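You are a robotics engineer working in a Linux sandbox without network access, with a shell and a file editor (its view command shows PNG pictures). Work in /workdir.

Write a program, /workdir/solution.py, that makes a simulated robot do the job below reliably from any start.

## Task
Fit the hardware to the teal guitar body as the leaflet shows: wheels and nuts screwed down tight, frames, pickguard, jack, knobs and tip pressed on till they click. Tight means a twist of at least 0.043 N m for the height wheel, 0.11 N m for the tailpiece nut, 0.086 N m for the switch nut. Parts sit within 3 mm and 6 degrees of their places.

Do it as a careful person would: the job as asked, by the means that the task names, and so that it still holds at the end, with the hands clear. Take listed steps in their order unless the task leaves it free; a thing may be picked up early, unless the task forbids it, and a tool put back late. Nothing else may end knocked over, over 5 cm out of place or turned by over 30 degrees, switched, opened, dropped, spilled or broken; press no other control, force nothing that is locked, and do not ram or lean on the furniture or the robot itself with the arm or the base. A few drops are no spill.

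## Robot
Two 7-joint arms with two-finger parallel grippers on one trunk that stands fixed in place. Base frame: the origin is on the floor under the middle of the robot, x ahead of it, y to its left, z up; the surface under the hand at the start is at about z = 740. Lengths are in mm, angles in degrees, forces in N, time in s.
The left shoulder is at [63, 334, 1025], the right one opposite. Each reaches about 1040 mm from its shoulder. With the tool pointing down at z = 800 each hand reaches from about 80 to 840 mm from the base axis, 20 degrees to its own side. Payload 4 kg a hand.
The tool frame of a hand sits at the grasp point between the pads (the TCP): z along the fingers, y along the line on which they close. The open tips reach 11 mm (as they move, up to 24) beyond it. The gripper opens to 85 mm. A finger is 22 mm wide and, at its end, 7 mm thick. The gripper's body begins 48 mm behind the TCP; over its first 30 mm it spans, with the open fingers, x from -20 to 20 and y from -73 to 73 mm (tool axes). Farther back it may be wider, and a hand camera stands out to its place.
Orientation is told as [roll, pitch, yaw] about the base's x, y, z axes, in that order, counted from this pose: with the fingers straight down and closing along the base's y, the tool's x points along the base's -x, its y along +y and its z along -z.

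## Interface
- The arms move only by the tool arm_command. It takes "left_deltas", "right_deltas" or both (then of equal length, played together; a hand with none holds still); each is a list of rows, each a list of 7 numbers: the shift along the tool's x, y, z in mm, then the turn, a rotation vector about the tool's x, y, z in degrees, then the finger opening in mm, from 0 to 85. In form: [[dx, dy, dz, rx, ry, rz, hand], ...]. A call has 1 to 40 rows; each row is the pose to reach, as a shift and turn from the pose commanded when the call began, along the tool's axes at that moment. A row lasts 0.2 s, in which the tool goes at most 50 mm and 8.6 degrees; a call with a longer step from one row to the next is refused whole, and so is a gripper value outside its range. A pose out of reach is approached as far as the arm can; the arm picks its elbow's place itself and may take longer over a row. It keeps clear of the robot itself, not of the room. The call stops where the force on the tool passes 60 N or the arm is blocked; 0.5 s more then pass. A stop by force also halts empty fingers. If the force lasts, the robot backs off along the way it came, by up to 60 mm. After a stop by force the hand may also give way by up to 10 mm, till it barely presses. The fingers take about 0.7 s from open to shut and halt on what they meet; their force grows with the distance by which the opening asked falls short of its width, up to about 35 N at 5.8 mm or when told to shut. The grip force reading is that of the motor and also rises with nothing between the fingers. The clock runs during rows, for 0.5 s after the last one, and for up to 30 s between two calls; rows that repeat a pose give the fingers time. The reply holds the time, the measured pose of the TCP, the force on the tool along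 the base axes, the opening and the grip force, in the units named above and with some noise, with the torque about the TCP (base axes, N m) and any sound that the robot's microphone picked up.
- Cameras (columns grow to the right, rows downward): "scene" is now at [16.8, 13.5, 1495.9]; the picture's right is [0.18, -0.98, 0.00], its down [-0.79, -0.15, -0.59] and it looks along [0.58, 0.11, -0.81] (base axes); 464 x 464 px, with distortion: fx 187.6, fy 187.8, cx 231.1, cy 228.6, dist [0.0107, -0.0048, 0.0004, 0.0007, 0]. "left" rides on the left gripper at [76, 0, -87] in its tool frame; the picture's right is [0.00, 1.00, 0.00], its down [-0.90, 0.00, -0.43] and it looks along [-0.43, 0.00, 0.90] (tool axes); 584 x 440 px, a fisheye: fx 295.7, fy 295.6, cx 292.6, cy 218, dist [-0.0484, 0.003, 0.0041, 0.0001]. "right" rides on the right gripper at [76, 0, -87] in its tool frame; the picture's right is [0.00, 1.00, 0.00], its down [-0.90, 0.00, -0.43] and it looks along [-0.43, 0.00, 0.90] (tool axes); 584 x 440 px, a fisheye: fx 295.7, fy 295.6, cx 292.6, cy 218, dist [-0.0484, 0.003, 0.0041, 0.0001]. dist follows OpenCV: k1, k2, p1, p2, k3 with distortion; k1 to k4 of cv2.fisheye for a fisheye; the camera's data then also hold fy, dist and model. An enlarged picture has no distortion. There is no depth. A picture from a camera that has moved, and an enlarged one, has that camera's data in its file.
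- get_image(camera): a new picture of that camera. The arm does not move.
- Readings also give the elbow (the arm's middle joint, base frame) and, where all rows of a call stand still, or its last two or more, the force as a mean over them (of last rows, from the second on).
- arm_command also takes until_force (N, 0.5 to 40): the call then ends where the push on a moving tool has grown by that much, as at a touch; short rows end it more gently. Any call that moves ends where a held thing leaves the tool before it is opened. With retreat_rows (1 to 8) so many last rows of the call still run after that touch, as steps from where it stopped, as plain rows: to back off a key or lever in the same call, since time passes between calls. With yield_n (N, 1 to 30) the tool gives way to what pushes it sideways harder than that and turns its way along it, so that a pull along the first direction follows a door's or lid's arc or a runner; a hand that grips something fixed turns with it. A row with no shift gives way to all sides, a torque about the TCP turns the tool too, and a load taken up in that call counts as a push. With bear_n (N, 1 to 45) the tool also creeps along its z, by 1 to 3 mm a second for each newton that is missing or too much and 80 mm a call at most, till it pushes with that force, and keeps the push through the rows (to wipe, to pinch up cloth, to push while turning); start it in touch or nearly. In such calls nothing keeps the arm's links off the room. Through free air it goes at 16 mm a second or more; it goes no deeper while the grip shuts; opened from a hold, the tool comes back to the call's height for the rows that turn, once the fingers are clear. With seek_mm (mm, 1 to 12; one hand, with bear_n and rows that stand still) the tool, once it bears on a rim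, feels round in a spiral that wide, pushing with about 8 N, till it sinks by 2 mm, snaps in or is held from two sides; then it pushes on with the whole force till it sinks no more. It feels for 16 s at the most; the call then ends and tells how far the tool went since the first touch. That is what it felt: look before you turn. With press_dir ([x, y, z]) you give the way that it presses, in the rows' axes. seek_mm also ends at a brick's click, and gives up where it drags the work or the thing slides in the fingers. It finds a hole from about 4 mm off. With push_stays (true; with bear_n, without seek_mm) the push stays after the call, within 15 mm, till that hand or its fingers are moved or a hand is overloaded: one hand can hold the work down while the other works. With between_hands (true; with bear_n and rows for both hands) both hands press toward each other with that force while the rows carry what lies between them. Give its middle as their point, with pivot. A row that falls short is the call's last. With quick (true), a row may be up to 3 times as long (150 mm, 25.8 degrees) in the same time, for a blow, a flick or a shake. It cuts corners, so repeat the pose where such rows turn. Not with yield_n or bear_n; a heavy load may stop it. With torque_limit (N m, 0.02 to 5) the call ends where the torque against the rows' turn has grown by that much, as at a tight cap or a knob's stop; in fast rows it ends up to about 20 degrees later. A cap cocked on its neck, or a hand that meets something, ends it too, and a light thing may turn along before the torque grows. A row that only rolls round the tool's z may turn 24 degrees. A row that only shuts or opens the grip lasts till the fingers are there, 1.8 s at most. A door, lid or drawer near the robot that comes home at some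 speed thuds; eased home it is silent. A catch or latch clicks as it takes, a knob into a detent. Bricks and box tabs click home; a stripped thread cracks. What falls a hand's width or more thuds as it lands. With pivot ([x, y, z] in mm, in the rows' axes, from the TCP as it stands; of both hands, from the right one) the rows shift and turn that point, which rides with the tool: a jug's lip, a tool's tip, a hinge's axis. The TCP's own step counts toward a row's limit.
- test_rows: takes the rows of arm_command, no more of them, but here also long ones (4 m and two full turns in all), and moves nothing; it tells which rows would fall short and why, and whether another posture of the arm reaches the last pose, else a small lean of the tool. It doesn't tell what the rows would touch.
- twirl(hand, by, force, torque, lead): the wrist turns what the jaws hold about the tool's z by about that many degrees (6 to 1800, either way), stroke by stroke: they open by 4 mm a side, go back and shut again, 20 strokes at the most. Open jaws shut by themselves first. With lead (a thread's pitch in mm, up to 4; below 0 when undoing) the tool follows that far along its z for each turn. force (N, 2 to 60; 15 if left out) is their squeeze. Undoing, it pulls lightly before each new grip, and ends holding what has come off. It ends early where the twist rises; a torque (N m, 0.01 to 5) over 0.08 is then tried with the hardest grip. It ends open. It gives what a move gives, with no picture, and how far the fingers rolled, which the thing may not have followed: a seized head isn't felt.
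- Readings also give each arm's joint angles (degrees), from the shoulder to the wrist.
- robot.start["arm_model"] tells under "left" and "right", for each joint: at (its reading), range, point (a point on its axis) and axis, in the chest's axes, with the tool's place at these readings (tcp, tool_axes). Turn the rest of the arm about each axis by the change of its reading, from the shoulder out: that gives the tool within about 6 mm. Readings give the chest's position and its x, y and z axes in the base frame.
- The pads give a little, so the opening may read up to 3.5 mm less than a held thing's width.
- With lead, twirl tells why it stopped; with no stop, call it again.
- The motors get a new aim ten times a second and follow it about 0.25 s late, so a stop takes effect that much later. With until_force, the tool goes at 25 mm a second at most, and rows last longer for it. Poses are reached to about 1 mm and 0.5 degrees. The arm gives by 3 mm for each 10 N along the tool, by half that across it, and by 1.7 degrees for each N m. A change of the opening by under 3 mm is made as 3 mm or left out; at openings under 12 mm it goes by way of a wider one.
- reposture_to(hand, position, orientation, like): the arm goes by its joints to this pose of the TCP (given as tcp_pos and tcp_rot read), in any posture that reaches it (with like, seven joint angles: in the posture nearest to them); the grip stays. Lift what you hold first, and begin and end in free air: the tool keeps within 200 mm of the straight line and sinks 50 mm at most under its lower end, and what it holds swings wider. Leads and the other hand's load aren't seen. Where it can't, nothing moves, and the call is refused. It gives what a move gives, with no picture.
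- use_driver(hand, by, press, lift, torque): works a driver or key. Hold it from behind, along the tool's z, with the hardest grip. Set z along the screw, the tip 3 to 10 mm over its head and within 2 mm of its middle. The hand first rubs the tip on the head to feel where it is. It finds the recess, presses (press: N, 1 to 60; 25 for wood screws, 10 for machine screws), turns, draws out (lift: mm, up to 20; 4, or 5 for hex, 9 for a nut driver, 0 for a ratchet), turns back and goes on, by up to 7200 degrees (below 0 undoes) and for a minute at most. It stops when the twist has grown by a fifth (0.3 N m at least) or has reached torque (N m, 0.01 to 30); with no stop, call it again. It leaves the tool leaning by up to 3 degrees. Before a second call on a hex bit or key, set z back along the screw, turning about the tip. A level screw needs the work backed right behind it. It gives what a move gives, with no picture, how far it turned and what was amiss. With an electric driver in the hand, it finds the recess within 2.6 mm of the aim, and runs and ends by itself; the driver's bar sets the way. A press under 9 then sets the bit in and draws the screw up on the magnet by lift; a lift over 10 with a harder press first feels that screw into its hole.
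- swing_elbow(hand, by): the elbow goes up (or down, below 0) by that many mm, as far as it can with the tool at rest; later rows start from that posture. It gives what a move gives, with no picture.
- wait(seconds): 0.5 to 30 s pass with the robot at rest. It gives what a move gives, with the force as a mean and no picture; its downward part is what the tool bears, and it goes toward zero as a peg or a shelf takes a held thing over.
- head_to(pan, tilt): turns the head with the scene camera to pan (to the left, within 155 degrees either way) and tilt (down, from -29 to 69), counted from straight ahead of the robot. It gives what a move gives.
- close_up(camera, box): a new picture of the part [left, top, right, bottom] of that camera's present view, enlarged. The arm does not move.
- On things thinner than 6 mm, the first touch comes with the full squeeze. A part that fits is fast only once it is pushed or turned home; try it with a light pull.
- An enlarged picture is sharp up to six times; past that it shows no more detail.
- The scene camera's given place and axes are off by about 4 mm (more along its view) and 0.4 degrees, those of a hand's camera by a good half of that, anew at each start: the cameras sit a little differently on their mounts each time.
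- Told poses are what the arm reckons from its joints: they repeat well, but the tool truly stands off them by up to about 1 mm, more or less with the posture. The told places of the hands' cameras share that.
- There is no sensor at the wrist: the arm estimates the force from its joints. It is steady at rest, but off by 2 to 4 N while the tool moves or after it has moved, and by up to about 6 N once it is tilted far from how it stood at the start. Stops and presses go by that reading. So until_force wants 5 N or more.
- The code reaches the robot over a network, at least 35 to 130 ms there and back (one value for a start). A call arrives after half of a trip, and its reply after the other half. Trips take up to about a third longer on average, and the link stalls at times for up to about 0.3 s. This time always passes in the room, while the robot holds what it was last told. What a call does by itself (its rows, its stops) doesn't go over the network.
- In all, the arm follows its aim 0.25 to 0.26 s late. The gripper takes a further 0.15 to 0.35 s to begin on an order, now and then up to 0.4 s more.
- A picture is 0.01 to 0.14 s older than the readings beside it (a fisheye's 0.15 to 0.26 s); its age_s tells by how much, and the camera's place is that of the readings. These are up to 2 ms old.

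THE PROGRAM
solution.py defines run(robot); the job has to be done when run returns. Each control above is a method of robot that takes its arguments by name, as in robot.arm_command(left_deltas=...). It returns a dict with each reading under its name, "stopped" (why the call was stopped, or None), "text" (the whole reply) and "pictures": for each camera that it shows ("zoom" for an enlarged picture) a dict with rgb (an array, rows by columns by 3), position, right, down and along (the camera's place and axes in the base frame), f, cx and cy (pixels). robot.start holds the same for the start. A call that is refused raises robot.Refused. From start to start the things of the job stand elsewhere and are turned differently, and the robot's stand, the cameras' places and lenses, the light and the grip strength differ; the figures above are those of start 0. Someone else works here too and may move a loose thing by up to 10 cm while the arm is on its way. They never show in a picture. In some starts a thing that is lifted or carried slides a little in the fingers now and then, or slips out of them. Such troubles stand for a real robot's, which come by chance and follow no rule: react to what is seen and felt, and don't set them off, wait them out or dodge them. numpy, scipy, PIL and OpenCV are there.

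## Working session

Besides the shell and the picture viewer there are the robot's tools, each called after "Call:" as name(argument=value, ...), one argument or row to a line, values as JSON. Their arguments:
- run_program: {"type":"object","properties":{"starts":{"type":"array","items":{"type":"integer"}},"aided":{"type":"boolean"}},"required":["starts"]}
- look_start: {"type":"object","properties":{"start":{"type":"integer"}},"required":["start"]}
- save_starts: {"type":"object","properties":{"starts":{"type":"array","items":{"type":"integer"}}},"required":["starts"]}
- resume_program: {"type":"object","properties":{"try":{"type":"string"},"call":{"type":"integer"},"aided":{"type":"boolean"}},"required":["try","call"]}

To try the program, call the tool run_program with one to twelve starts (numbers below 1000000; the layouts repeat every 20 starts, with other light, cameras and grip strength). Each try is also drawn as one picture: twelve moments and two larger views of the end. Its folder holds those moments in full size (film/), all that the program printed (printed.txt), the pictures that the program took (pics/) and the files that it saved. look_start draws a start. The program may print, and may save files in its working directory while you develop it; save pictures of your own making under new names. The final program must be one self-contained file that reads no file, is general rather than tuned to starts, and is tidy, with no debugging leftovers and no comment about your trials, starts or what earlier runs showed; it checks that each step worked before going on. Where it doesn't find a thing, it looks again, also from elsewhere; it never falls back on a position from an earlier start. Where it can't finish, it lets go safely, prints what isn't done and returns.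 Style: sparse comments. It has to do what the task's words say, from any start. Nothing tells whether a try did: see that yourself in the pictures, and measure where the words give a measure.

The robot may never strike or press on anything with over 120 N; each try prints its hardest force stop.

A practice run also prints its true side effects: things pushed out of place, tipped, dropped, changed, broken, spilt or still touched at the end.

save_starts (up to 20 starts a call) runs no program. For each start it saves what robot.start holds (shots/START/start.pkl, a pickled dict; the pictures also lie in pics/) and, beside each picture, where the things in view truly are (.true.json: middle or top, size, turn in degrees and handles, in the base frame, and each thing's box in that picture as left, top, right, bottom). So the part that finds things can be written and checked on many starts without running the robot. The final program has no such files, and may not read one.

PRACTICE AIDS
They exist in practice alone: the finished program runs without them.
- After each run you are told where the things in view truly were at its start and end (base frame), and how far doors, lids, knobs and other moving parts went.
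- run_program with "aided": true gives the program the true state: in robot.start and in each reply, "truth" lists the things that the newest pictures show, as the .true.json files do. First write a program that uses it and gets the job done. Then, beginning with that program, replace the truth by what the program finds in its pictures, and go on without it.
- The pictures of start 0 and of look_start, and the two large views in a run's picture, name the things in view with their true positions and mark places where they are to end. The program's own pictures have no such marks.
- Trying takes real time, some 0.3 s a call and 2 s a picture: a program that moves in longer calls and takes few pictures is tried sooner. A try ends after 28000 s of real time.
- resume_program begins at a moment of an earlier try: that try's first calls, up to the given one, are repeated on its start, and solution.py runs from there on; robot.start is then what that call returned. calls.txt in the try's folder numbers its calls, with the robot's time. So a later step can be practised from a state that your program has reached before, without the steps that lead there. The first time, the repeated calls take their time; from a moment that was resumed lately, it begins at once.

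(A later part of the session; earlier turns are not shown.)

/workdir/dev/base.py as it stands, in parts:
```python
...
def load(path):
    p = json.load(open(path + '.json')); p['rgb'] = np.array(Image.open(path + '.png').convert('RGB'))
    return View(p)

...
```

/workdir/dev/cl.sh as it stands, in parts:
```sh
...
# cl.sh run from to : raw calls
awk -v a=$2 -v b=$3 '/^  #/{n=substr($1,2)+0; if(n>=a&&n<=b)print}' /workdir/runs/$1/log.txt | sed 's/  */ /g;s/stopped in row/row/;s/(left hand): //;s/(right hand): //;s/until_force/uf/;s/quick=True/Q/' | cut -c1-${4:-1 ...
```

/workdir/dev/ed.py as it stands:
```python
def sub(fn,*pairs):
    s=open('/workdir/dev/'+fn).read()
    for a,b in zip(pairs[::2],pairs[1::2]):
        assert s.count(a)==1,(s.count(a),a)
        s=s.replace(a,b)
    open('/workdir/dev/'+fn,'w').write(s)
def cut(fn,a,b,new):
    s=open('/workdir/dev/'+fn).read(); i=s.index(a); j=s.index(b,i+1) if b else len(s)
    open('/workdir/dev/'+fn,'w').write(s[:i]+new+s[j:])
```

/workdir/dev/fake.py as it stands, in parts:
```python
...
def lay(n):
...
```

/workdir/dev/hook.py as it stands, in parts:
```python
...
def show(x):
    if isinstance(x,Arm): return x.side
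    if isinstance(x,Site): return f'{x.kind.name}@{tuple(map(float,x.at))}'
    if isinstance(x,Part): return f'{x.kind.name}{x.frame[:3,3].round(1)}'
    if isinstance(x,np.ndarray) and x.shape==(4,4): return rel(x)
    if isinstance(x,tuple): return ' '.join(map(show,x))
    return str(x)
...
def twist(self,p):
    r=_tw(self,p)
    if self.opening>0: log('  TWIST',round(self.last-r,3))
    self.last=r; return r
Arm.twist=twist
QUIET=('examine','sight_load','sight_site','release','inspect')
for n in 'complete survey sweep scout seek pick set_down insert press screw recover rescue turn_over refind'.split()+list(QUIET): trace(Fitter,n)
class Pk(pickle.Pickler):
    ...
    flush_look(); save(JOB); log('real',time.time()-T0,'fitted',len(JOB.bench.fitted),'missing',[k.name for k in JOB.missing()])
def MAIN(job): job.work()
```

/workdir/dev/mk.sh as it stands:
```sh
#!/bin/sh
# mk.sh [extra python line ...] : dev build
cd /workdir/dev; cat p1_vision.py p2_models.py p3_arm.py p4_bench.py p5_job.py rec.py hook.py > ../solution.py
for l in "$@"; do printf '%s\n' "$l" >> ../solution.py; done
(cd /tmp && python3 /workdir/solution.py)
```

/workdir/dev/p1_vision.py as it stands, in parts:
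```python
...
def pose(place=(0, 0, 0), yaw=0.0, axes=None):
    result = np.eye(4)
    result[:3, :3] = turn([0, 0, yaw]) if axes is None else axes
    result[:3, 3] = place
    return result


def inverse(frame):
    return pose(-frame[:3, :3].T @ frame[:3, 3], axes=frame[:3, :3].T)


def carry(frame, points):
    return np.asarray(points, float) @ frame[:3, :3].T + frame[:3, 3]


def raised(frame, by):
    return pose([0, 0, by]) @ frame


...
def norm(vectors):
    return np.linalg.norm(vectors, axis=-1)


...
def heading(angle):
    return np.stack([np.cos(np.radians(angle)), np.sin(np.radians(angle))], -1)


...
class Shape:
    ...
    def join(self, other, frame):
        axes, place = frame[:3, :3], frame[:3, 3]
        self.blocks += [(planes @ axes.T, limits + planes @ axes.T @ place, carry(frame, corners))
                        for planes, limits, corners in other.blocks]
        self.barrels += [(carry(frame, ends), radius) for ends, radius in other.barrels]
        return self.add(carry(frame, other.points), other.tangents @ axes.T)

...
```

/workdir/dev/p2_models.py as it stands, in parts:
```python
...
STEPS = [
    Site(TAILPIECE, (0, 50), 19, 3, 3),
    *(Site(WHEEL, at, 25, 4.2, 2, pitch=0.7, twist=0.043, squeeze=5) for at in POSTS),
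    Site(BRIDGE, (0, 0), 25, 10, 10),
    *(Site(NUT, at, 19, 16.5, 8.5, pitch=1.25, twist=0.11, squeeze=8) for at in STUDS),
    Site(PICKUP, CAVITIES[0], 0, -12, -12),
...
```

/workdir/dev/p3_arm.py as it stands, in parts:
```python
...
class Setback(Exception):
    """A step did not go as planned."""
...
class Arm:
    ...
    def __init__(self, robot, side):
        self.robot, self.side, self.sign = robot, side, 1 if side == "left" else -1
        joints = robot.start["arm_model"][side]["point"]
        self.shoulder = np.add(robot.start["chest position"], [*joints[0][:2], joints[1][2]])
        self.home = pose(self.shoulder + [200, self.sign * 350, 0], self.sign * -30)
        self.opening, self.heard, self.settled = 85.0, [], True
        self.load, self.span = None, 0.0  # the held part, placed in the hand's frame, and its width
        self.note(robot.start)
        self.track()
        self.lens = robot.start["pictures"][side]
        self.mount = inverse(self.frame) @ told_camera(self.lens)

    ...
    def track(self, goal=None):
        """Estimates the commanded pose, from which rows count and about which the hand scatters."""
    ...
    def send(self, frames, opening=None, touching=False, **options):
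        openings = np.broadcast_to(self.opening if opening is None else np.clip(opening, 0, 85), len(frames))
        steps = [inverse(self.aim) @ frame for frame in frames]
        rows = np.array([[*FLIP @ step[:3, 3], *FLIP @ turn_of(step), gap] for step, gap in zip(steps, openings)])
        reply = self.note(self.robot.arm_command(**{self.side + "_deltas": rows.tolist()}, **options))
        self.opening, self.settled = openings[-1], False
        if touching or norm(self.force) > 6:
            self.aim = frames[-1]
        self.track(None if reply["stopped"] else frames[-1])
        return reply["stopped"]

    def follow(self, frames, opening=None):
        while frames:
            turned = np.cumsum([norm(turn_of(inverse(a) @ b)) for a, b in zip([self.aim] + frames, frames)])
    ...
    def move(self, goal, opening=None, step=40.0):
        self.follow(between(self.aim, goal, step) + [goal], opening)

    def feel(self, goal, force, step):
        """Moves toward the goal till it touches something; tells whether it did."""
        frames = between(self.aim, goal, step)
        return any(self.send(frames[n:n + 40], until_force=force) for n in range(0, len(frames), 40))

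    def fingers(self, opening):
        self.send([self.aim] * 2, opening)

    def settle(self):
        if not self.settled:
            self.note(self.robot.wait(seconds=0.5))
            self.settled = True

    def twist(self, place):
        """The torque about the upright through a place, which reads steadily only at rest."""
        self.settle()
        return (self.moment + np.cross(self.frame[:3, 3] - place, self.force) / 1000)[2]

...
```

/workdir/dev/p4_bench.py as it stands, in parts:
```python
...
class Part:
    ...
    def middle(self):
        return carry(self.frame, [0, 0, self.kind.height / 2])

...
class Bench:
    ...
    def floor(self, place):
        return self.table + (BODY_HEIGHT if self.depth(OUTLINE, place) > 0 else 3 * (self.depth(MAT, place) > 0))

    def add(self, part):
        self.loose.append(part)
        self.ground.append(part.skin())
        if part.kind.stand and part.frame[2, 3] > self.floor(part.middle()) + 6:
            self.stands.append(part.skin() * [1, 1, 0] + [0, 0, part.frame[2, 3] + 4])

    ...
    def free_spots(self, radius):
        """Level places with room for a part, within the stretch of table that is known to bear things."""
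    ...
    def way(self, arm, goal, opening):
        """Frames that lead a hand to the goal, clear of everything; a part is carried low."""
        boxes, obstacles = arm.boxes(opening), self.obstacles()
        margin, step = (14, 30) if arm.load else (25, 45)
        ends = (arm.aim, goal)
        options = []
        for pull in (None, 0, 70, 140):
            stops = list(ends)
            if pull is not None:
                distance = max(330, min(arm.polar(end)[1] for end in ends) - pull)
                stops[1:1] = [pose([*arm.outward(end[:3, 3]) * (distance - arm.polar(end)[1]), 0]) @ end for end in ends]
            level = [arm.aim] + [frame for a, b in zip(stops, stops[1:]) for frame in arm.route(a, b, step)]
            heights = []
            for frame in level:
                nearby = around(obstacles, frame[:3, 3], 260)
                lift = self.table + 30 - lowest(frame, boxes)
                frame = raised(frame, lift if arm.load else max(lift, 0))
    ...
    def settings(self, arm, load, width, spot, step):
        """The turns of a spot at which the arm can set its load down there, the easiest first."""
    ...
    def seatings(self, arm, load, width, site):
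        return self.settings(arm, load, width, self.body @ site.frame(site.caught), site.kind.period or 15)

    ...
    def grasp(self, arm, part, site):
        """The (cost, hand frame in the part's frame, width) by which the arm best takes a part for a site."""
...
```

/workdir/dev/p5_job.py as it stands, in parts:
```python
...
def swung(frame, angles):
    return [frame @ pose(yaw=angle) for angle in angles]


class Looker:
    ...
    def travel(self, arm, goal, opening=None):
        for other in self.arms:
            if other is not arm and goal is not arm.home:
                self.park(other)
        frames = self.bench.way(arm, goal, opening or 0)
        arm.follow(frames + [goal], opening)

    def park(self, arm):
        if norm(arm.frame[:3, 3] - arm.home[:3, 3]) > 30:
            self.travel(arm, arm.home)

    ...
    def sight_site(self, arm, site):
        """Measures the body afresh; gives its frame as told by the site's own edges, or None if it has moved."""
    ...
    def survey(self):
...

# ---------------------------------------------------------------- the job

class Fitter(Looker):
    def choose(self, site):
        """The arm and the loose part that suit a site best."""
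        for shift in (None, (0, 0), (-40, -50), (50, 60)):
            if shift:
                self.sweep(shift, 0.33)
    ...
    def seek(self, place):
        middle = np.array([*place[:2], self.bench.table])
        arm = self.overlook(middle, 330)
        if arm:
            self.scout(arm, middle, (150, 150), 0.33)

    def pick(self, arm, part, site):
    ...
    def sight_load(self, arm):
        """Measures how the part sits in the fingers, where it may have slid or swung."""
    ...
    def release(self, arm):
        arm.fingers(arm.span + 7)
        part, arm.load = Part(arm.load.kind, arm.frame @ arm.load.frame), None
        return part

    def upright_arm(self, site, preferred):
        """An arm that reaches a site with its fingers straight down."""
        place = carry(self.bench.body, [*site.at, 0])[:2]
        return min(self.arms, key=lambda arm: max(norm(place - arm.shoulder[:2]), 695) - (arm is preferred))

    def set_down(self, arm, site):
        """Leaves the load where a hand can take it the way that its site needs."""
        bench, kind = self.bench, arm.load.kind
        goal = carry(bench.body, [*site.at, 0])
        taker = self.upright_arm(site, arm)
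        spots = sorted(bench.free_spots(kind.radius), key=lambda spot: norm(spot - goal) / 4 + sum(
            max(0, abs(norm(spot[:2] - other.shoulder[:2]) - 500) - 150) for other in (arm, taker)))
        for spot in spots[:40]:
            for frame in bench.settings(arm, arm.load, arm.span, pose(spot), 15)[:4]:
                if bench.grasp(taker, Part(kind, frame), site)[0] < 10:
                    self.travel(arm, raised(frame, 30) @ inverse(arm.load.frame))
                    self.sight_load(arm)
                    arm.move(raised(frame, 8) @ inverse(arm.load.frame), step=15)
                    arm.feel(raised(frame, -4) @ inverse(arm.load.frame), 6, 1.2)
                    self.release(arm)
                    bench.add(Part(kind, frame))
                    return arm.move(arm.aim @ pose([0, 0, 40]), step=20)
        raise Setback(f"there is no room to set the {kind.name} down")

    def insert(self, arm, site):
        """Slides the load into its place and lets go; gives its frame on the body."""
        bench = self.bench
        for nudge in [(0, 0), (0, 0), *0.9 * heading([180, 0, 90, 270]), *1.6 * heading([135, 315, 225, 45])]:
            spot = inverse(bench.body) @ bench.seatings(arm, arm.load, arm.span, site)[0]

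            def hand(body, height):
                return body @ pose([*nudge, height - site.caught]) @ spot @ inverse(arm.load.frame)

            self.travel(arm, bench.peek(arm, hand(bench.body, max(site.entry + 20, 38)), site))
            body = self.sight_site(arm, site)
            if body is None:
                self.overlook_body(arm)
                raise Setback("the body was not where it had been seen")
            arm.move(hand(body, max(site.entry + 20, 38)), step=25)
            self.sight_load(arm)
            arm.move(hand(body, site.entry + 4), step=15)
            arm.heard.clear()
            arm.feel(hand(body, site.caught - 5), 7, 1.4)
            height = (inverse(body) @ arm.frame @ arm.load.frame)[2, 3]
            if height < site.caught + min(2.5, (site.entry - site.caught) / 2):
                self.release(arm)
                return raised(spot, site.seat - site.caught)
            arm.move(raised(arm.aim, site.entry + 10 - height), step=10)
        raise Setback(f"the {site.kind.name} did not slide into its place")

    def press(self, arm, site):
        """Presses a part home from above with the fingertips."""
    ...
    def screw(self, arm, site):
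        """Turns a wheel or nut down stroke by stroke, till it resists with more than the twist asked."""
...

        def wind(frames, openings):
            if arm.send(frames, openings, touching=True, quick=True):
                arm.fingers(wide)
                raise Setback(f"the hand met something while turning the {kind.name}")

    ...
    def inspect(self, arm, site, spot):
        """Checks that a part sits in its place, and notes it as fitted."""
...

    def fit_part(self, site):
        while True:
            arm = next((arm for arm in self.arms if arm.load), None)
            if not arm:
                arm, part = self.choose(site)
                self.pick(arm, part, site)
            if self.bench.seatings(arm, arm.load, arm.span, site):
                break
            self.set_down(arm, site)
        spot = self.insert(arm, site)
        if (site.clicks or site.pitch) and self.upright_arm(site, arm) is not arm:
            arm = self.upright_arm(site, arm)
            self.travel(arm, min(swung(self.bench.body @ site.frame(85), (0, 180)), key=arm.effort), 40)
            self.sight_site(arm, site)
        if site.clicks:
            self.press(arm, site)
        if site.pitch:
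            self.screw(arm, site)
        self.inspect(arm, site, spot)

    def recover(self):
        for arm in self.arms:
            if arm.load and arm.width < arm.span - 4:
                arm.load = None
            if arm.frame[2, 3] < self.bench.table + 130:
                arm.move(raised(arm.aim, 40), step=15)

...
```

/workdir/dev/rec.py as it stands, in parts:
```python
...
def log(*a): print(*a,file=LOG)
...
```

```bash
cd /workdir; cat dev/fake.py; cat dev/dbg.py | head -40; cat dev/vw.py; tail -c 1800 runs/019_start7/printed.txt; grep -c . runs/019_start7/calls.txt
```

```text
# kinematic stand-in for planner tests: python3 fake.py layouts...
for f in ('p1_vision','p2_models','p3_arm','p4_bench','p5_job','dbg'): exec(compile(open(f+'.py').read(),f+'.py','exec'))
import traceback,time
T=pickle.load(open('truth0.pkl','rb')); Bs=pickle.load(open('bodies.pkl','rb'))
class Fake:
    Refused=KeyError
    def __init__(s,n):
        s.start=pickle.load(open(f'../shots/{n%20}/start.pkl','rb')); s.r=dict(s.start); s.t=0
    def arm_command(s,until_force=None,quick=False,**k):
        (key,rows),=k.items(); h=key.split('_')[0]; arm=[a for a in J.arms if a.side==h][0]
        f0=pose(s.r[h+'_tcp_pos'],axes=Rotation.from_euler('xyz',s.r[h+'_tcp_rot'],degrees=True).as_matrix()); last=f0
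        assert len(rows)<=40
        for r in rows:
            f=f0@pose(FLIP@r[:3],axes=turn(FLIP@r[3:6])); d=inverse(last)@f; last=f
            assert norm(d[:3,3])<=50*(1+2*quick) and norm(turn_of(d))<=8.6*(1+2*quick),(d[:3,3],turn_of(d))
            assert arm.stretch(f)<732,arm.stretch(f)
            if arm.strain(f)>172 and s.t>10: print('   strain',arm.strain(f))
        s.t+=len(rows)*.2+.6
        s.r.update({h+'_tcp_pos':f[:3,3],h+'_tcp_rot':Rotation.from_matrix(f[:3,:3]).as_euler('xyz',degrees=True),h+'_gripper_width':max(r[6],s.__dict__.get('w',0)),h+'_moment':[0,0,.3*quick],h+'_joint angles':[0]*6+[arm.sign*(180-arm.polar(f)[3])],'text':'heard: snap' if until_force else ''})
        return s.r
Fitter.examine=lambda s,arm,part,*a,**k: part
Fitter.sight_site=lambda s,*a,**k: s.bench.body
Arm.settle=lambda s:0
Fitter.sight_load=lambda s,*a,**k: True
def inspect(s,arm,site,spot):
    arm.move(raised(arm.aim,40)); s.bench.fitted.append(Part(site.kind,spot))
Fitter.inspect=inspect
_pick=Fitter.pick
def pick(s,arm,part,site):
    c,hold,w=s.bench.grasp(arm,part,site)[:3]; s.robot.w=w
    if c>6: print(f'   {part.kind.name} {arm.side} dist {norm(part.frame[:2,3]-arm.shoulder[:2]):.0f} cost {c:.0f} tilt {tilt_of(hold):.0f} w {w}')
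    _pick(s,arm,part,site)
Fitter.pick=pick
Fitter.recover=lambda s,*a: traceback.print_exc(limit=-2)
def lay(n):
    rng=np.random.default_rng(n); b=J.bench; b.body=Bs[n%20]; base=raised(b.body,-47)
    ps=[Part(NAMES[t['name']],from_truth(t)) for t in T[n%20]]
    for x in range(225,400,10):
        b.leaflet=base@pose([x,20,0],rng.uniform(-10,10))
        if all(max(depth_in(LEAFLET_BASE,q) for q in carry(inverse(b.leaflet),p.skin()[::5]))<-12 for p in ps): break
    for p in ps: b.add(p)
    while J.missing():
        k=J.missing()[0]; p=Part(k,base@pose([rng.uniform(-190,250),rng.uniform(-480,-260-k.radius),k.stand],rng.uniform(0,360)))
        if len(around(b.obstacles(),p.middle(),k.radius+16))==0 and norm(p.frame[:2,3]-J.arms[0].shoulder[:2])<800: b.add(p)
for n in map(int,sys.argv[1:]):
    t=time.time(); R=Fake(n); J=Fitter(R)
    for a in J.arms: J.park(a)
    lay(n)
    try: J.work()
    except Exception: traceback.print_exc(limit=-3)
    print(n,len(J.bench.fitted),f'sim {R.t:.0f} cpu {time.time()-t:.0f}')
import pickle, sys, glob, os, json
from PIL import Image
np.set_printoptions(suppress=True,linewidth=200,precision=2)
def draw(plan, items, size=500, text=''):
    k=size/max(plan.rgb.shape[:2]); im=cv2.resize(plan.rgb,None,fx=k,fy=k,interpolation=cv2.INTER_CUBIC)
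    for n,(shape,frame) in enumerate(items):
        P,T=plan.edges(shape,frame)
        for c in (plan.cell(carry(frame,P))+0.5)*k-0.5:
            cv2.circle(im,(int(c[1]*16),int(c[0]*16)),12,[(255,0,255),(0,255,0),(0,100,255)][n%3],-1,cv2.LINE_AA,4)
    im=np.ascontiguousarray(im[::-1,::-1]); o=np.zeros((size,size,3),np.uint8); o[:im.shape[0],:im.shape[1]]=im[:size,:size]
    cv2.putText(o,text,(3,14),0,0.45,(0,0,0),3); cv2.putText(o,text,(3,14),0,0.45,(255,255,0),1)
    return o
def sheet(ims,n,fn='/workdir/pics/t.png'):
    ims=list(ims); ims+= [ims[0]*0]*(-len(ims)%n)
    Image.fromarray(np.vstack([np.hstack(ims[i:i+n]) for i in range(0,len(ims),n)])).save(fn)
un=lambda p:{**p,'rgb':cv2.imdecode(p['rgb'],1)}
NAMES={'tailpiece':TAILPIECE,'guitar bridge':BRIDGE,'cream pickup':PICKUP,'black pickup':PICKUP,'pickup frame':FRAME,'control plate':PLATE,'pickguard':GUARD,'switch ring':RING,'height wheel':WHEEL,'tailpiece nut':NUT,'gold dome knob':KNOB,'switch nut':SWITCH_NUT,'switch tip':TIP,'output jack':JACK}
def from_truth(t):
    k=NAMES[t['name']]; y=t['yaw']+{PLATE:0,GUARD:180}.get(k,90)
    return pose([*t['centre'][:2],740+k.stand],y)
# vw.py size run:n[,n..] ... : redraw logged looks
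for f in ('p1_vision','p2_models','p3_arm','p4_bench','dbg'): exec(open('/workdir/dev/'+f+'.py').read())
K={k.name:k for k in KINDS}
def looks(r): return {c['n']:c for c in pickle.load(open(f'/workdir/runs/{r}/looks.pkl','rb'))}
def plan_of(c): return Plan(un(c['pic']),*c['args'],[(gripper_shape(c['width']),c['hand'])])
def shape_of(c):
    b=Bench(); b.fitted=[Part(K[n],f) for n,f in c['fitted']]; return b.shape()
if __name__=='__main__':
    ims=[]; size=int(sys.argv[1])
    for a in sys.argv[2:]:
        r,ns=a.split(':'); L=looks(r)
        for n in ns.split(','):
            c=L[abs(int(n))]; it=[(K[k].shape if k in K else shape_of(c),f) for k,f in c['fits'][-1:]]
            if not it and c['tag']=='sight_site': it=[(shape_of(c),c['body'])]
            ims.append(draw(plan_of(c),it if int(n)>0 else [],size,f"{r} {n} {c['tag']}"))
    sheet(ims,min(len(ims),1800//size))
FAILED
486
```

```bash
cd /workdir/dev; cat > /tmp/e.py <<'EOF'
import sys; sys.path.insert(0,'/workdir/dev')
from ed import *
sub('p3_arm.py','''        self.track(None if reply["stopped"] else frames[-1])
''','''        self.track(None if reply["stopped"] else frames[-1])
        if self.load and self.width < self.span - 4:
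            self.lost, self.load = Part(self.load.kind, self.frame @ self.load.frame), None
            raise Setback(f"the {self.lost.kind.name} slipped from the fingers")
''','''        self.load, self.span = None, 0.0  # the held part, placed in the hand's frame, and its width
''','''        self.load, self.span = None, 0.0  # the held part, placed in the hand's frame, and its width
        self.lost = None
''','''        """The torque about the upright through a place, which reads steadily only at rest."""
        self.settle()
''','''        """The torque about the upright through a place; its error holds still only while the arm does."""
''')
sub('p2_models.py','twist=0.043, squeeze=5','twist=0.043, squeeze=3')
sub('p4_bench.py','''        margin, step = (14, 30) if arm.load else (25, 45)
        ends = (arm.aim, goal)
        options = []
        for pull in (None, 0, 70, 140):
            stops = list(ends)
''','''        room, step = (14, 30) if arm.load else (25, 45)
        ends = (arm.aim, goal)
        options = []
        for margin, pull in itertools.product((room, 3), (None, 0, 70, 140)):
            if options and pull is None:
                break
            stops = list(ends)
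''')
cut('p5_job.py','    def set_down','    def insert','''    def lay(self, arm, frame):
        self.travel(arm, raised(frame, 30) @ inverse(arm.load.frame))
        self.sight_load(arm)
        arm.move(raised(frame, 8) @ inverse(arm.load.frame), step=15)
        arm.feel(raised(frame, -4) @ inverse(arm.load.frame), 6, 1.2)
        self.bench.add(Part(self.release(arm).kind, frame))
        arm.move(arm.aim @ pose([0, 0, 40]), step=20)

    def set_down(self, arm, site):
        """Leaves the load where a hand can take it the way that its site needs."""
        bench, kind = self.bench, arm.load.kind
        goal = carry(bench.body, [*site.at, 0])
        taker = self.upright_arm(site, arm)
        spots = sorted(bench.free_spots(kind.radius), key=lambda spot: norm(spot - goal) / 4 + sum(
            max(0, abs(norm(spot[:2] - other.shoulder[:2]) - 500) - 150) for other in (arm, taker)))
        for spot in spots[:40]:
            for frame in bench.settings(arm, arm.load, arm.span, pose(spot), 15)[:4]:
                if bench.grasp(taker, Part(kind, frame), site)[0] < 10:
                    return self.lay(arm, frame)
        raise Setback(f"there is no room to set the {kind.name} down")

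''')
cut('p5_job.py','        def wind(frames','    def inspect','''        def wind(frames, openings, **options):
            if arm.send(frames, openings, touching=True, **options):
                arm.fingers(wide)
                raise Setback(f"the hand met something while turning the {kind.name}")

        cycle, grips = stroke + stroke[::-1], [shut] * len(stroke) + [wide] * len(stroke)
        test = [axis @ pose(yaw=angles[0] - min(angle, 24)) @ inverse(axis) @ middle for angle in range(0, 33, 4)]
        strokes = int(np.ceil((site.caught - site.seat) / site.pitch * 360 / np.ptp(angles)))
        twists = [0]
        for _ in range(12):
            while strokes > 0:
                count = min(strokes, 40 // len(cycle))
                wind(cycle * count, grips * count, quick=True)
                strokes -= count
            wind(test, shut)
            gripped = arm.twist(axis[:3, 3])
            arm.fingers(wide)
            twists.append(gripped - arm.twist(axis[:3, 3]))
            if min(twists[-2:]) > site.twist + 0.015:
                return
            wind([test[3], test[0]], wide, quick=True)
            strokes = 0 if twists[-1] > site.twist else int(220 / np.ptp(angles))
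        raise Setback(f"the {kind.name} did not get tight")

''')
cut('p5_job.py','    def fit_part',None,'''    def deliver(self, site):
        for _ in range(3):
            arm = next((arm for arm in self.arms if arm.load), None)
            if not arm:
                arm, part = self.choose(site)
                self.pick(arm, part, site)
            if self.bench.seatings(arm, arm.load, arm.span, site):
                return arm, self.insert(arm, site)
            self.set_down(arm, site)
        raise Setback(f"the {site.kind.name} cannot be held the way that its place needs")

    def fasten(self, arm, site, spot):
        if (site.clicks or site.pitch) and self.upright_arm(site, arm) is not arm:
            arm = self.upright_arm(site, arm)
            self.travel(arm, min(swung(self.bench.body @ site.frame(85), (0, 180)), key=arm.effort), 40)
            self.sight_site(arm, site)
        if site.clicks:
            self.press(arm, site)
        if site.pitch:
            self.screw(arm, site)
        self.inspect(arm, site, spot)

    def recover(self):
        for arm in self.arms:
            if arm.frame[2, 3] < self.bench.table + 130:
                arm.move(raised(arm.aim, 40), step=15)
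            if arm.lost:
                place, arm.lost = arm.lost.middle(), None
                self.seek(place)

    def complete(self, site):
        spot = None
        for _ in range(ATTEMPTS):
            try:
                self.recover()
                if spot is None:
                    arm, spot = self.deliver(site)
                return self.fasten(arm, site, spot)
            except (Setback, self.robot.Refused) as setback:
                trouble = setback
        raise trouble

    def put_away(self):
        """Frees the hands and takes them out of the way."""
        for arm in self.arms:
            if arm.load:
                spots = [spot for spot in self.bench.free_spots(arm.load.kind.radius) if spot[2] < self.bench.table + 9]
                frames = (frame for spot in sorted(spots, key=lambda spot: norm(spot - arm.frame[:3, 3]))
                          for frame in self.bench.settings(arm, arm.load, arm.span, pose(spot), 15))
                for frame in itertools.islice(frames, 1):
                    self.lay(arm, frame)
        for arm in self.arms:
            self.park(arm)

    def work(self):
        self.survey()
        for site in STEPS:
            self.complete(site)


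def run(robot):
    fitter = Fitter(robot)
    for stage in (fitter.work, fitter.put_away):
        try:
            stage()
        except (Setback, robot.Refused) as setback:
            print(f"Stopped: {setback}.")
    left = [site.kind.name for site in STEPS[len(fitter.bench.fitted):]]
    print(f"Not fitted: {', '.join(left)}." if left else "All the hardware is fitted.")
''')
sub('p5_job.py','''            if arm.frame[2, 3] < self.bench.table + 130:
''','''            if arm.frame[2, 3] < self.bench.floor(arm.frame[:3, 3]) + 70:
''','''# ---------------------------------------------------------------- the job

''','''# ---------------------------------------------------------------- the job

ATTEMPTS = 6
NUDGES = [(0, 0), (0, 0), *0.9 * heading([180, 0, 90, 270]), *1.6 * heading([135, 315, 225, 45])]


''','for nudge in [(0, 0), (0, 0), *0.9 * heading([180, 0, 90, 270]), *1.6 * heading([135, 315, 225, 45])]:','for nudge in NUDGES:')
sub('rec.py',"press screw recover rescue","lay press screw rescue")
sub('fake.py',"[0,0,.3*quick]","[0,0,.3*(r[6]<16)]","Fitter.recover=lambda s,*a: traceback.print_exc(limit=-2)","Fitter.survey=lambda s:0\nATTEMPTS=1")
cut('hook.py','def MAIN',None,'''ATTEMPTS=3; NUDGES=NUDGES[:3]; ONLY=range(99)
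def MAIN(job):
    job.survey()
    for i,site in enumerate(STEPS):
        if i not in ONLY: continue
        try: job.complete(site)
        except Exception as e:
            log('SKIPPED',show(site),traceback.format_exc(limit=-2)); print('SKIPPED',show(site),e); job.put_away()
    job.put_away()
''')
EOF
python3 /tmp/e.py && python3 fake.py 15 2>&1 | tail; ./mk.sh
```

```text
Traceback (most recent call last):
  File "/tmp/e.py", line 157, in <module>
    sub('rec.py',"press screw recover rescue","lay press screw rescue")
    ~~~^^^^^^^^^^^^^^^^^^^^^^^^^^^^^^^^^^^^^^^^^^^^^^^^^^^^^^^^^^^^^^^^
  File "/workdir/dev/ed.py", line 4, in sub
    assert s.count(a)==1,(s.count(a),a)
           ^^^^^^^^^^^^^
AssertionError: (0, 'press screw recover rescue')
```

```bash
cd /workdir/dev; python3 - <<'EOF'
s=open('/tmp/e.py').read()
exec("import sys; sys.path.insert(0,'/workdir/dev')\nfrom ed import *\n"+s[s.index("sub('rec.py'"):].replace("'rec.py'","'hook.py'"))
EOF
python3 fake.py 15 2>&1 | tail; ./mk.sh
```

```text
   pickup frame right dist 781 cost 34 tilt 12 w 10
   jack right dist 731 cost 6 tilt 6 w 16
15 20 sim 863 cpu 9
```

Call:
run_program(
  starts=[0,1,2,7,9,15],
  aided=true,
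)

```text
start 0: the program ran to its end; ended at 204 s after 132 calls; force stops 0; side effects: none; picture: runs/020_start0/film.png
truly, at the start (base frame, mm): cream pickup middle [462.0, -229.0, 753.0], turned -96.0 degrees; black pickup middle [444.0, -316.0, 753.0], turned -84.0 degrees; guitar bridge middle [613.0, 358.0, 747.0], turned -91.0 degrees; tailpiece middle [621.0, 493.0, 748.0], turned 108.0 degrees; control plate middle [723.0, 450.0, 753.0], turned -79.0 degrees; switch ring middle [721.0, -400.0, 753.0], turned -97.0 degrees; pickup frame middle [642.0, -227.0, 744.0], turned -104.0 degrees; pickup frame middle [647.0, -310.0, 744.0], turned -99.0 degrees; height wheel middle [505.0, 376.0, 744.0], turned 58.0 degrees; tailpiece nut middle [435.0, 623.0, 747.0], turned -80.0 degrees; height wheel middle [765.0, 323.0, 744.0], turned 90.0 degrees; tailpiece nut middle [576.0, 557.0, 747.0], turned -78.0 degrees; gold dome knob middle [441.0, 389.0, 749.0], turned 102.0 degrees; gold dome knob middle [491.0, 487.0, 749.0], turned 94.0 degrees; gold dome knob middle [527.0, 561.0, 749.0], turned 73.0 degrees; gold dome knob middle [541.0, 327.0, 749.0], turned 147.0 degrees
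truly, at the end (base frame, mm): cream pickup middle [462.0, -229.0, 753.0], turned -96.0 degrees; black pickup middle [444.0, -316.0, 753.0], turned -84.0 degrees; guitar bridge middle [613.0, 358.0, 747.0], turned -91.0 degrees; tailpiece middle [597.0, 133.0, 798.0], turned 90.0 degrees; control plate middle [723.0, 450.0, 753.0], turned -79.0 degrees; switch ring middle [721.0, -400.0, 753.0], turned -97.0 degrees; pickup frame middle [642.0, -227.0, 744.0], turned -104.0 degrees; pickup frame middle [647.0, -310.0, 744.0], turned -99.0 degrees; height wheel middle [505.0, 376.0, 744.0], turned 58.0 degrees; tailpiece nut middle [435.0, 623.0, 747.0], turned -80.0 degrees; height wheel middle [560.0, 83.0, 793.0], turned 60.0 degrees; tailpiece nut middle [576.0, 557.0, 747.0], turned -78.0 degrees; gold dome knob middle [441.0, 389.0, 749.0], turned 102.0 degrees; gold dome knob middle [491.0, 487.0, 749.0], turned 94.0 degrees; gold dome knob middle [527.0, 561.0, 749.0], turned 73.0 degrees; gold dome knob middle [541.0, 327.0, 749.0], turned 147.0 degrees
SKIPPED height wheel@(-37.0, 0.0) 'Arm' object has no attribute 'last'
FAILED

start 1: the program ran to its end; ended at 220 s after 140 calls; force stops 0; side effects: none; picture: runs/020_start1/film.png
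truly, at the start (base frame, mm): cream pickup middle [382.0, -163.0, 753.0], turned 17.0 degrees; black pickup middle [422.0, -289.0, 753.0], turned 85.0 degrees; guitar bridge middle [398.0, 530.0, 747.0], turned 119.0 degrees; tailpiece middle [569.0, 462.0, 748.0], turned -4.0 degrees; control plate middle [641.0, 501.0, 753.0], turned -105.0 degrees; switch ring middle [765.0, -245.0, 753.0], turned -127.0 degrees; pickup frame middle [858.0, -148.0, 744.0], turned -109.0 degrees; pickup frame middle [553.0, -182.0, 744.0], turned -117.0 degrees; height wheel middle [384.0, 383.0, 744.0], turned -93.0 degrees; tailpiece nut middle [450.0, 612.0, 747.0], turned 21.0 degrees; height wheel middle [526.0, 458.0, 744.0], turned 136.0 degrees; tailpiece nut middle [446.0, 417.0, 747.0], turned -5.0 degrees; gold dome knob middle [352.0, 143.0, 749.0], turned 48.0 degrees; gold dome knob middle [738.0, 539.0, 749.0], turned -1.0 degrees; gold dome knob middle [508.0, 373.0, 749.0], turned -39.0 degrees; gold dome knob middle [496.0, 530.0, 749.0], turned -70.0 degrees
truly, at the end (base frame, mm): cream pickup middle [382.0, -163.0, 753.0], turned 17.0 degrees; black pickup middle [422.0, -289.0, 753.0], turned 85.0 degrees; guitar bridge middle [398.0, 530.0, 747.0], turned 119.0 degrees; tailpiece middle [548.0, 182.0, 798.0], turned -90.0 degrees; control plate middle [641.0, 501.0, 753.0], turned -105.0 degrees; switch ring middle [765.0, -245.0, 753.0], turned -127.0 degrees; pickup frame middle [858.0, -148.0, 744.0], turned -109.0 degrees; pickup frame middle [553.0, -182.0, 744.0], turned -117.0 degrees; height wheel middle [511.0, 132.0, 793.0], turned -122.0 degrees; tailpiece nut middle [450.0, 612.0, 747.0], turned 21.0 degrees; height wheel middle [526.0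, 458.0, 744.0], turned 136.0 degrees; tailpiece nut middle [446.0, 417.0, 747.0], turned -5.0 degrees; gold dome knob middle [352.0, 143.0, 749.0], turned 48.0 degrees; gold dome knob middle [738.0, 539.0, 749.0], turned -1.0 degrees; gold dome knob middle [508.0, 373.0, 749.0], turned -39.0 degrees; gold dome knob middle [496.0, 530.0, 749.0], turned -70.0 degrees
SKIPPED height wheel@(-37.0, 0.0) 'Arm' object has no attribute 'last'
FAILED

start 2: the program ran to its end; ended at 193 s after 127 calls; force stops 0; side effects: none; picture: runs/020_start2/film.png
truly, at the start (base frame, mm): cream pickup middle [394.0, -153.0, 753.0], turned 103.0 degrees; black pickup middle [314.0, -163.0, 753.0], turned 163.0 degrees; guitar bridge middle [427.0, 664.0, 747.0], turned 69.0 degrees; tailpiece middle [454.0, 434.0, 748.0], turned -89.0 degrees; control plate middle [623.0, 504.0, 753.0], turned -79.0 degrees; switch ring middle [652.0, -286.0, 753.0], turned -58.0 degrees; pickup frame middle [542.0, -153.0, 744.0], turned 168.0 degrees; pickup frame middle [502.0, -285.0, 744.0], turned -168.0 degrees; height wheel middle [388.0, 532.0, 744.0], turned 175.0 degrees; tailpiece nut middle [826.0, 481.0, 747.0], turned -49.0 degrees; height wheel middle [332.0, 560.0, 744.0], turned -41.0 degrees; tailpiece nut middle [343.0, 495.0, 747.0], turned -35.0 degrees; gold dome knob middle [556.0, 632.0, 749.0], turned 133.0 degrees; gold dome knob middle [307.0, 333.0, 749.0], turned -11.0 degrees; gold dome knob middle [422.0, 479.0, 749.0], turned 112.0 degrees; gold dome knob middle [484.0, 593.0, 749.0], turned 31.0 degrees
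truly, at the end (base frame, mm): cream pickup middle [394.0, -153.0, 753.0], turned 103.0 degrees; black pickup middle [314.0, -163.0, 753.0], turned 163.0 degrees; guitar bridge middle [427.0, 664.0, 747.0], turned 69.0 degrees; tailpiece middle [498.0, 233.0, 798.0], turned -90.0 degrees; control plate middle [623.0, 504.0, 753.0], turned -79.0 degrees; switch ring middle [652.0, -286.0, 753.0], turned -58.0 degrees; pickup frame middle [542.0, -153.0, 744.0], turned 168.0 degrees; pickup frame middle [502.0, -285.0, 744.0], turned -168.0 degrees; height wheel middle [461.0, 182.0, 793.0], turned 129.0 degrees; tailpiece nut middle [826.0, 481.0, 747.0], turned -49.0 degrees; height wheel middle [332.0, 560.0, 744.0], turned -41.0 degrees; tailpiece nut middle [343.0, 495.0, 747.0], turned -35.0 degrees; gold dome knob middle [556.0, 632.0, 749.0], turned 133.0 degrees; gold dome knob middle [307.0, 333.0, 749.0], turned -11.0 degrees; gold dome knob middle [422.0, 479.0, 749.0], turned 112.0 degrees; gold dome knob middle [484.0, 593.0, 749.0], turned 31.0 degrees
SKIPPED height wheel@(-37.0, 0.0) 'Arm' object has no attribute 'last'
FAILED

start 7: the program ran to its end; ended at 241 s after 150 calls; force stops 0; side effects: none; picture: runs/020_start7/film.png
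truly, at the start (base frame, mm): cream pickup middle [543.0, -270.0, 753.0], turned -90.0 degrees; black pickup middle [418.0, -351.0, 753.0], turned -173.0 degrees; guitar bridge middle [637.0, 395.0, 747.0], turned -57.0 degrees; tailpiece middle [647.0, 493.0, 748.0], turned -16.0 degrees; control plate middle [748.0, 386.0, 753.0], turned -102.0 degrees; switch ring middle [718.0, -422.0, 753.0], turned -76.0 degrees; pickup frame middle [849.0, -385.0, 744.0], turned 12.0 degrees; pickup frame middle [573.0, -404.0, 744.0], turned 94.0 degrees; height wheel middle [436.0, 310.0, 744.0], turned 50.0 degrees; tailpiece nut middle [506.0, 466.0, 747.0], turned 33.0 degrees; height wheel middle [511.0, 510.0, 744.0], turned -153.0 degrees; tailpiece nut middle [573.0, 503.0, 747.0], turned -166.0 degrees; gold dome knob middle [479.0, 381.0, 749.0], turned -29.0 degrees; gold dome knob middle [403.0, 258.0, 749.0], turned 60.0 degrees; gold dome knob middle [662.0, 295.0, 749.0], turned -88.0 degrees; gold dome knob middle [557.0, 315.0, 749.0], turned -134.0 degrees
truly, at the end (base frame, mm): cream pickup middle [543.0, -270.0, 753.0], turned -90.0 degrees; black pickup middle [418.0, -351.0, 753.0], turned -173.0 degrees; guitar bridge middle [637.0, 395.0, 747.0], turned -57.0 degrees; tailpiece middle [598.0, 83.0, 798.0], turned -90.0 degrees; control plate middle [748.0, 386.0, 753.0], turned -102.0 degrees; switch ring middle [718.0, -422.0, 753.0], turned -76.0 degrees; pickup frame middle [849.0, -385.0, 744.0], turned 12.0 degrees; pickup frame middle [573.0, -404.0, 744.0], turned 94.0 degrees; height wheel middle [561.0, 32.0, 793.0], turned 20.0 degrees; tailpiece nut middle [506.0, 466.0, 747.0], turned 33.0 degrees; height wheel middle [511.0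, 510.0, 744.0], turned -153.0 degrees; tailpiece nut middle [573.0, 503.0, 747.0], turned -166.0 degrees; gold dome knob middle [479.0, 381.0, 749.0], turned -29.0 degrees; gold dome knob middle [403.0, 258.0, 749.0], turned 60.0 degrees; gold dome knob middle [662.0, 295.0, 749.0], turned -88.0 degrees; gold dome knob middle [557.0, 315.0, 749.0], turned -134.0 degrees
SKIPPED height wheel@(-37.0, 0.0) 'Arm' object has no attribute 'last'
FAILED

start 9: the program ran to its end; ended at 214 s after 139 calls; force stops 0; side effects: none; picture: runs/020_start9/film.png
truly, at the start (base frame, mm): cream pickup middle [415.0, -266.0, 753.0], turned -179.0 degrees; black pickup middle [344.0, -254.0, 753.0], turned -176.0 degrees; guitar bridge middle [480.0, 604.0, 747.0], turned -7.0 degrees; tailpiece middle [357.0, 528.0, 748.0], turned -85.0 degrees; control plate middle [621.0, 502.0, 753.0], turned -60.0 degrees; switch ring middle [712.0, -207.0, 753.0], turned -109.0 degrees; pickup frame middle [490.0, -162.0, 744.0], turned -87.0 degrees; pickup frame middle [521.0, -246.0, 744.0], turned -60.0 degrees; height wheel middle [535.0, 591.0, 744.0], turned 116.0 degrees; tailpiece nut middle [486.0, 531.0, 747.0], turned -169.0 degrees; height wheel middle [363.0, 476.0, 744.0], turned -100.0 degrees; tailpiece nut middle [354.0, 438.0, 747.0], turned 107.0 degrees; gold dome knob middle [710.0, 544.0, 749.0], turned -86.0 degrees; gold dome knob middle [528.0, 407.0, 749.0], turned 31.0 degrees; gold dome knob middle [445.0, 454.0, 749.0], turned -117.0 degrees; gold dome knob middle [401.0, 428.0, 749.0], turned -146.0 degrees
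truly, at the end (base frame, mm): cream pickup middle [415.0, -266.0, 753.0], turned -179.0 degrees; black pickup middle [344.0, -254.0, 753.0], turned -176.0 degrees; guitar bridge middle [480.0, 604.0, 747.0], turned -7.0 degrees; tailpiece middle [498.0, 182.0, 798.0], turned -90.0 degrees; control plate middle [621.0, 502.0, 753.0], turned -60.0 degrees; switch ring middle [712.0, -207.0, 753.0], turned -109.0 degrees; pickup frame middle [490.0, -162.0, 744.0], turned -87.0 degrees; pickup frame middle [521.0, -246.0, 744.0], turned -60.0 degrees; height wheel middle [535.0, 591.0, 744.0], turned 116.0 degrees; tailpiece nut middle [486.0, 531.0, 747.0], turned -169.0 degrees; height wheel middle [461.0, 132.0, 793.0], turned -160.0 degrees; tailpiece nut middle [354.0, 438.0, 747.0], turned 107.0 degrees; gold dome knob middle [710.0, 544.0, 749.0], turned -86.0 degrees; gold dome knob middle [528.0, 407.0, 749.0], turned 31.0 degrees; gold dome knob middle [445.0, 454.0, 749.0], turned -117.0 degrees; gold dome knob middle [401.0, 428.0, 749.0], turned -146.0 degrees
SKIPPED height wheel@(-37.0, 0.0) 'Arm' object has no attribute 'last'
FAILED

start 15: the program ran to its end; ended at 213 s after 131 calls; force stops 0; side effects: none; picture: runs/020_start15/film.png
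truly, at the start (base frame, mm): cream pickup middle [438.0, -481.0, 753.0], turned -125.0 degrees; black pickup middle [447.0, -352.0, 753.0], turned -70.0 degrees; guitar bridge middle [373.0, 251.0, 747.0], turned -26.0 degrees; tailpiece middle [484.0, 316.0, 748.0], turned 163.0 degrees; control plate middle [697.0, 327.0, 753.0], turned -85.0 degrees; switch ring middle [689.0, -494.0, 753.0], turned -104.0 degrees; pickup frame middle [556.0, -418.0, 744.0], turned -87.0 degrees; pickup frame middle [841.0, -321.0, 744.0], turned 6.0 degrees; height wheel middle [543.0, 501.0, 744.0], turned 136.0 degrees; tailpiece nut middle [397.0, 388.0, 747.0], turned 82.0 degrees; height wheel middle [564.0, 246.0, 744.0], turned -138.0 degrees; tailpiece nut middle [583.0, 295.0, 747.0], turned -7.0 degrees; gold dome knob middle [362.0, 143.0, 749.0], turned 128.0 degrees; gold dome knob middle [490.0, 231.0, 749.0], turned -129.0 degrees; gold dome knob middle [493.0, 402.0, 749.0], turned -174.0 degrees; gold dome knob middle [421.0, 326.0, 749.0], turned -67.0 degrees
truly, at the end (base frame, mm): cream pickup middle [438.0, -481.0, 753.0], turned -125.0 degrees; black pickup middle [447.0, -352.0, 753.0], turned -70.0 degrees; guitar bridge middle [373.0, 251.0, 747.0], turned -26.0 degrees; tailpiece middle [548.0, 33.0, 798.0], turned 90.0 degrees; control plate middle [697.0, 327.0, 753.0], turned -85.0 degrees; switch ring middle [689.0, -494.0, 753.0], turned -104.0 degrees; pickup frame middle [556.0, -418.0, 744.0], turned -87.0 degrees; pickup frame middle [841.0, -321.0, 744.0], turned 6.0 degrees; height wheel middle [543.0, 501.0, 744.0], turned 136.0 degrees; tailpiece nut middle [397.0, 388.0, 747.0], turned 82.0 degrees; height wheel middle [510.0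, -16.0, 793.0], turned -168.0 degrees; tailpiece nut middle [583.0, 295.0, 747.0], turned -7.0 degrees; gold dome knob middle [362.0, 143.0, 749.0], turned 128.0 degrees; gold dome knob middle [490.0, 231.0, 749.0], turned -129.0 degrees; gold dome knob middle [493.0, 402.0, 749.0], turned -174.0 degrees; gold dome knob middle [421.0, 326.0, 749.0], turned -67.0 degrees
SKIPPED height wheel@(-37.0, 0.0) 'Arm' object has no attribute 'last'
FAILED
```

```bash
cd /workdir/dev; tail -22 ../runs/020_start0/log.txt | sed 's/  */ /g' | cut -c1-170; dev=..; for s in 0 1 2 7 9 15; do grep -h "9r w14" ../runs/020_start$s/log.txt | sed 's/  */ /g'; done
python3 - <<'EOF'
from ed import *
sub('hook.py',"""    if self.opening>0: log('  TWIST',round(self.last-r,3))
    self.last=r; return r""","""    if self.opening>20: log('  TWIST',round(getattr(self,'last',0)-r,3))
    self.last=r; return r""")
EOF
./mk.sh
```

```text
Traceback (most recent call last):
 File "solution.py", line 1489, in run
 MAIN(JOB); log('END OK')
 ~~~~^^^^^
 File "solution.py", line 1499, in MAIN
 log('SKIPPED',show(site),traceback.format_exc(limit=-2)); print('SKIPPED',show(site),e); job.put_away()
 ~~~~~~~~~~~~^^
 File "solution.py", line 1354, in put_away
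 self.park(arm)
 ~~~~~~~~~^^^^^
 File "solution.py", line 965, in park
 self.travel(arm, arm.home)
 ~~~~~~~~~~~^^^^^^^^^^^^^^^
 File "solution.py", line 961, in travel
 arm.follow(frames + [goal], opening)
 ~~~~~~~~~~^^^^^^^^^^^^^^^^^^^^^^^^^^
 File "solution.py", line 663, in follow
 raise Setback(f"the {self.side} arm fell short: {stopped or 'out of reach'}")
<run_path>.Setback: the left arm fell short: stopped in row 3 (left hand): the held thing left the tool; the commanded pose is now the measured one

real 223.24692511558533 fitted 1 missing ['height wheel']
 #131 202.6 l 9r w14 > 560.9 82.5 814.7 | 0.0 0.0 -128.9 F 0.5 2.3 -0.5 Mz 0.05 w 18.1 16.8 q7 -47.8 ez 1271
 #139 219.5 l 9r w14 > 512.1 132.9 814.6 | -0.1 0.0 -129.0 F 2.0 1.8 1.1 Mz 0.22 w 17.6 17.9 q7 -38.3 ez 1300
 #126 191.9 l 9r w14 > 461.0 182.5 815.0 | 0.0 -0.1 -114.0 F 3.6 -0.4 -1.1 Mz 0.18 w 17.6 11.2 q7 -32.8 ez 1274
 #127 192.8 l 19r w14 > 460.8 186.9 861.8 | -0.1 0.0 -113.6 F 0.4 -1.1 -0.1 Mz 0.0 w 12.4 0.1 q7 -36.8 ez 1300 stopped in row 3 (left hand): the held thing left the tool
 #149 239.6 l 9r w14 > 560.6 31.8 814.0 | -0.1 0.1 -128.9 F 0.2 -1.4 -1.4 Mz 0.04 w 17.5 18.7 q7 -53.6 ez 1253
 #138 213.1 l 9r w14 > 461.0 132.4 814.9 | 0.0 0.2 -129.0 F 0.9 -0.2 0.5 Mz -0.01 w 17.6 16.1 q7 -25.6 ez 1262
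 #130 212.3 l 9r w14 > 511.0 -18.2 815.2 | -0.2 0.1 -143.6 F -0.3 0.0 1.1 Mz 0.0 w 17.6 12.3 q7 -45.5 ez 1263
```

```bash
cd /workdir/dev; python3 - <<'EOF'
from ed import *
sub('p2_models.py','twist=0.043, squeeze=3','twist=0.043, squeeze=4')
sub('p5_job.py','''        for _ in range(12):
            while strokes''','''        for firmer in np.arange(12) / 3:
            while strokes''','wind(test, shut)','wind(test, shut - firmer)')
EOF
./mk.sh
```

```text
(no output)
```

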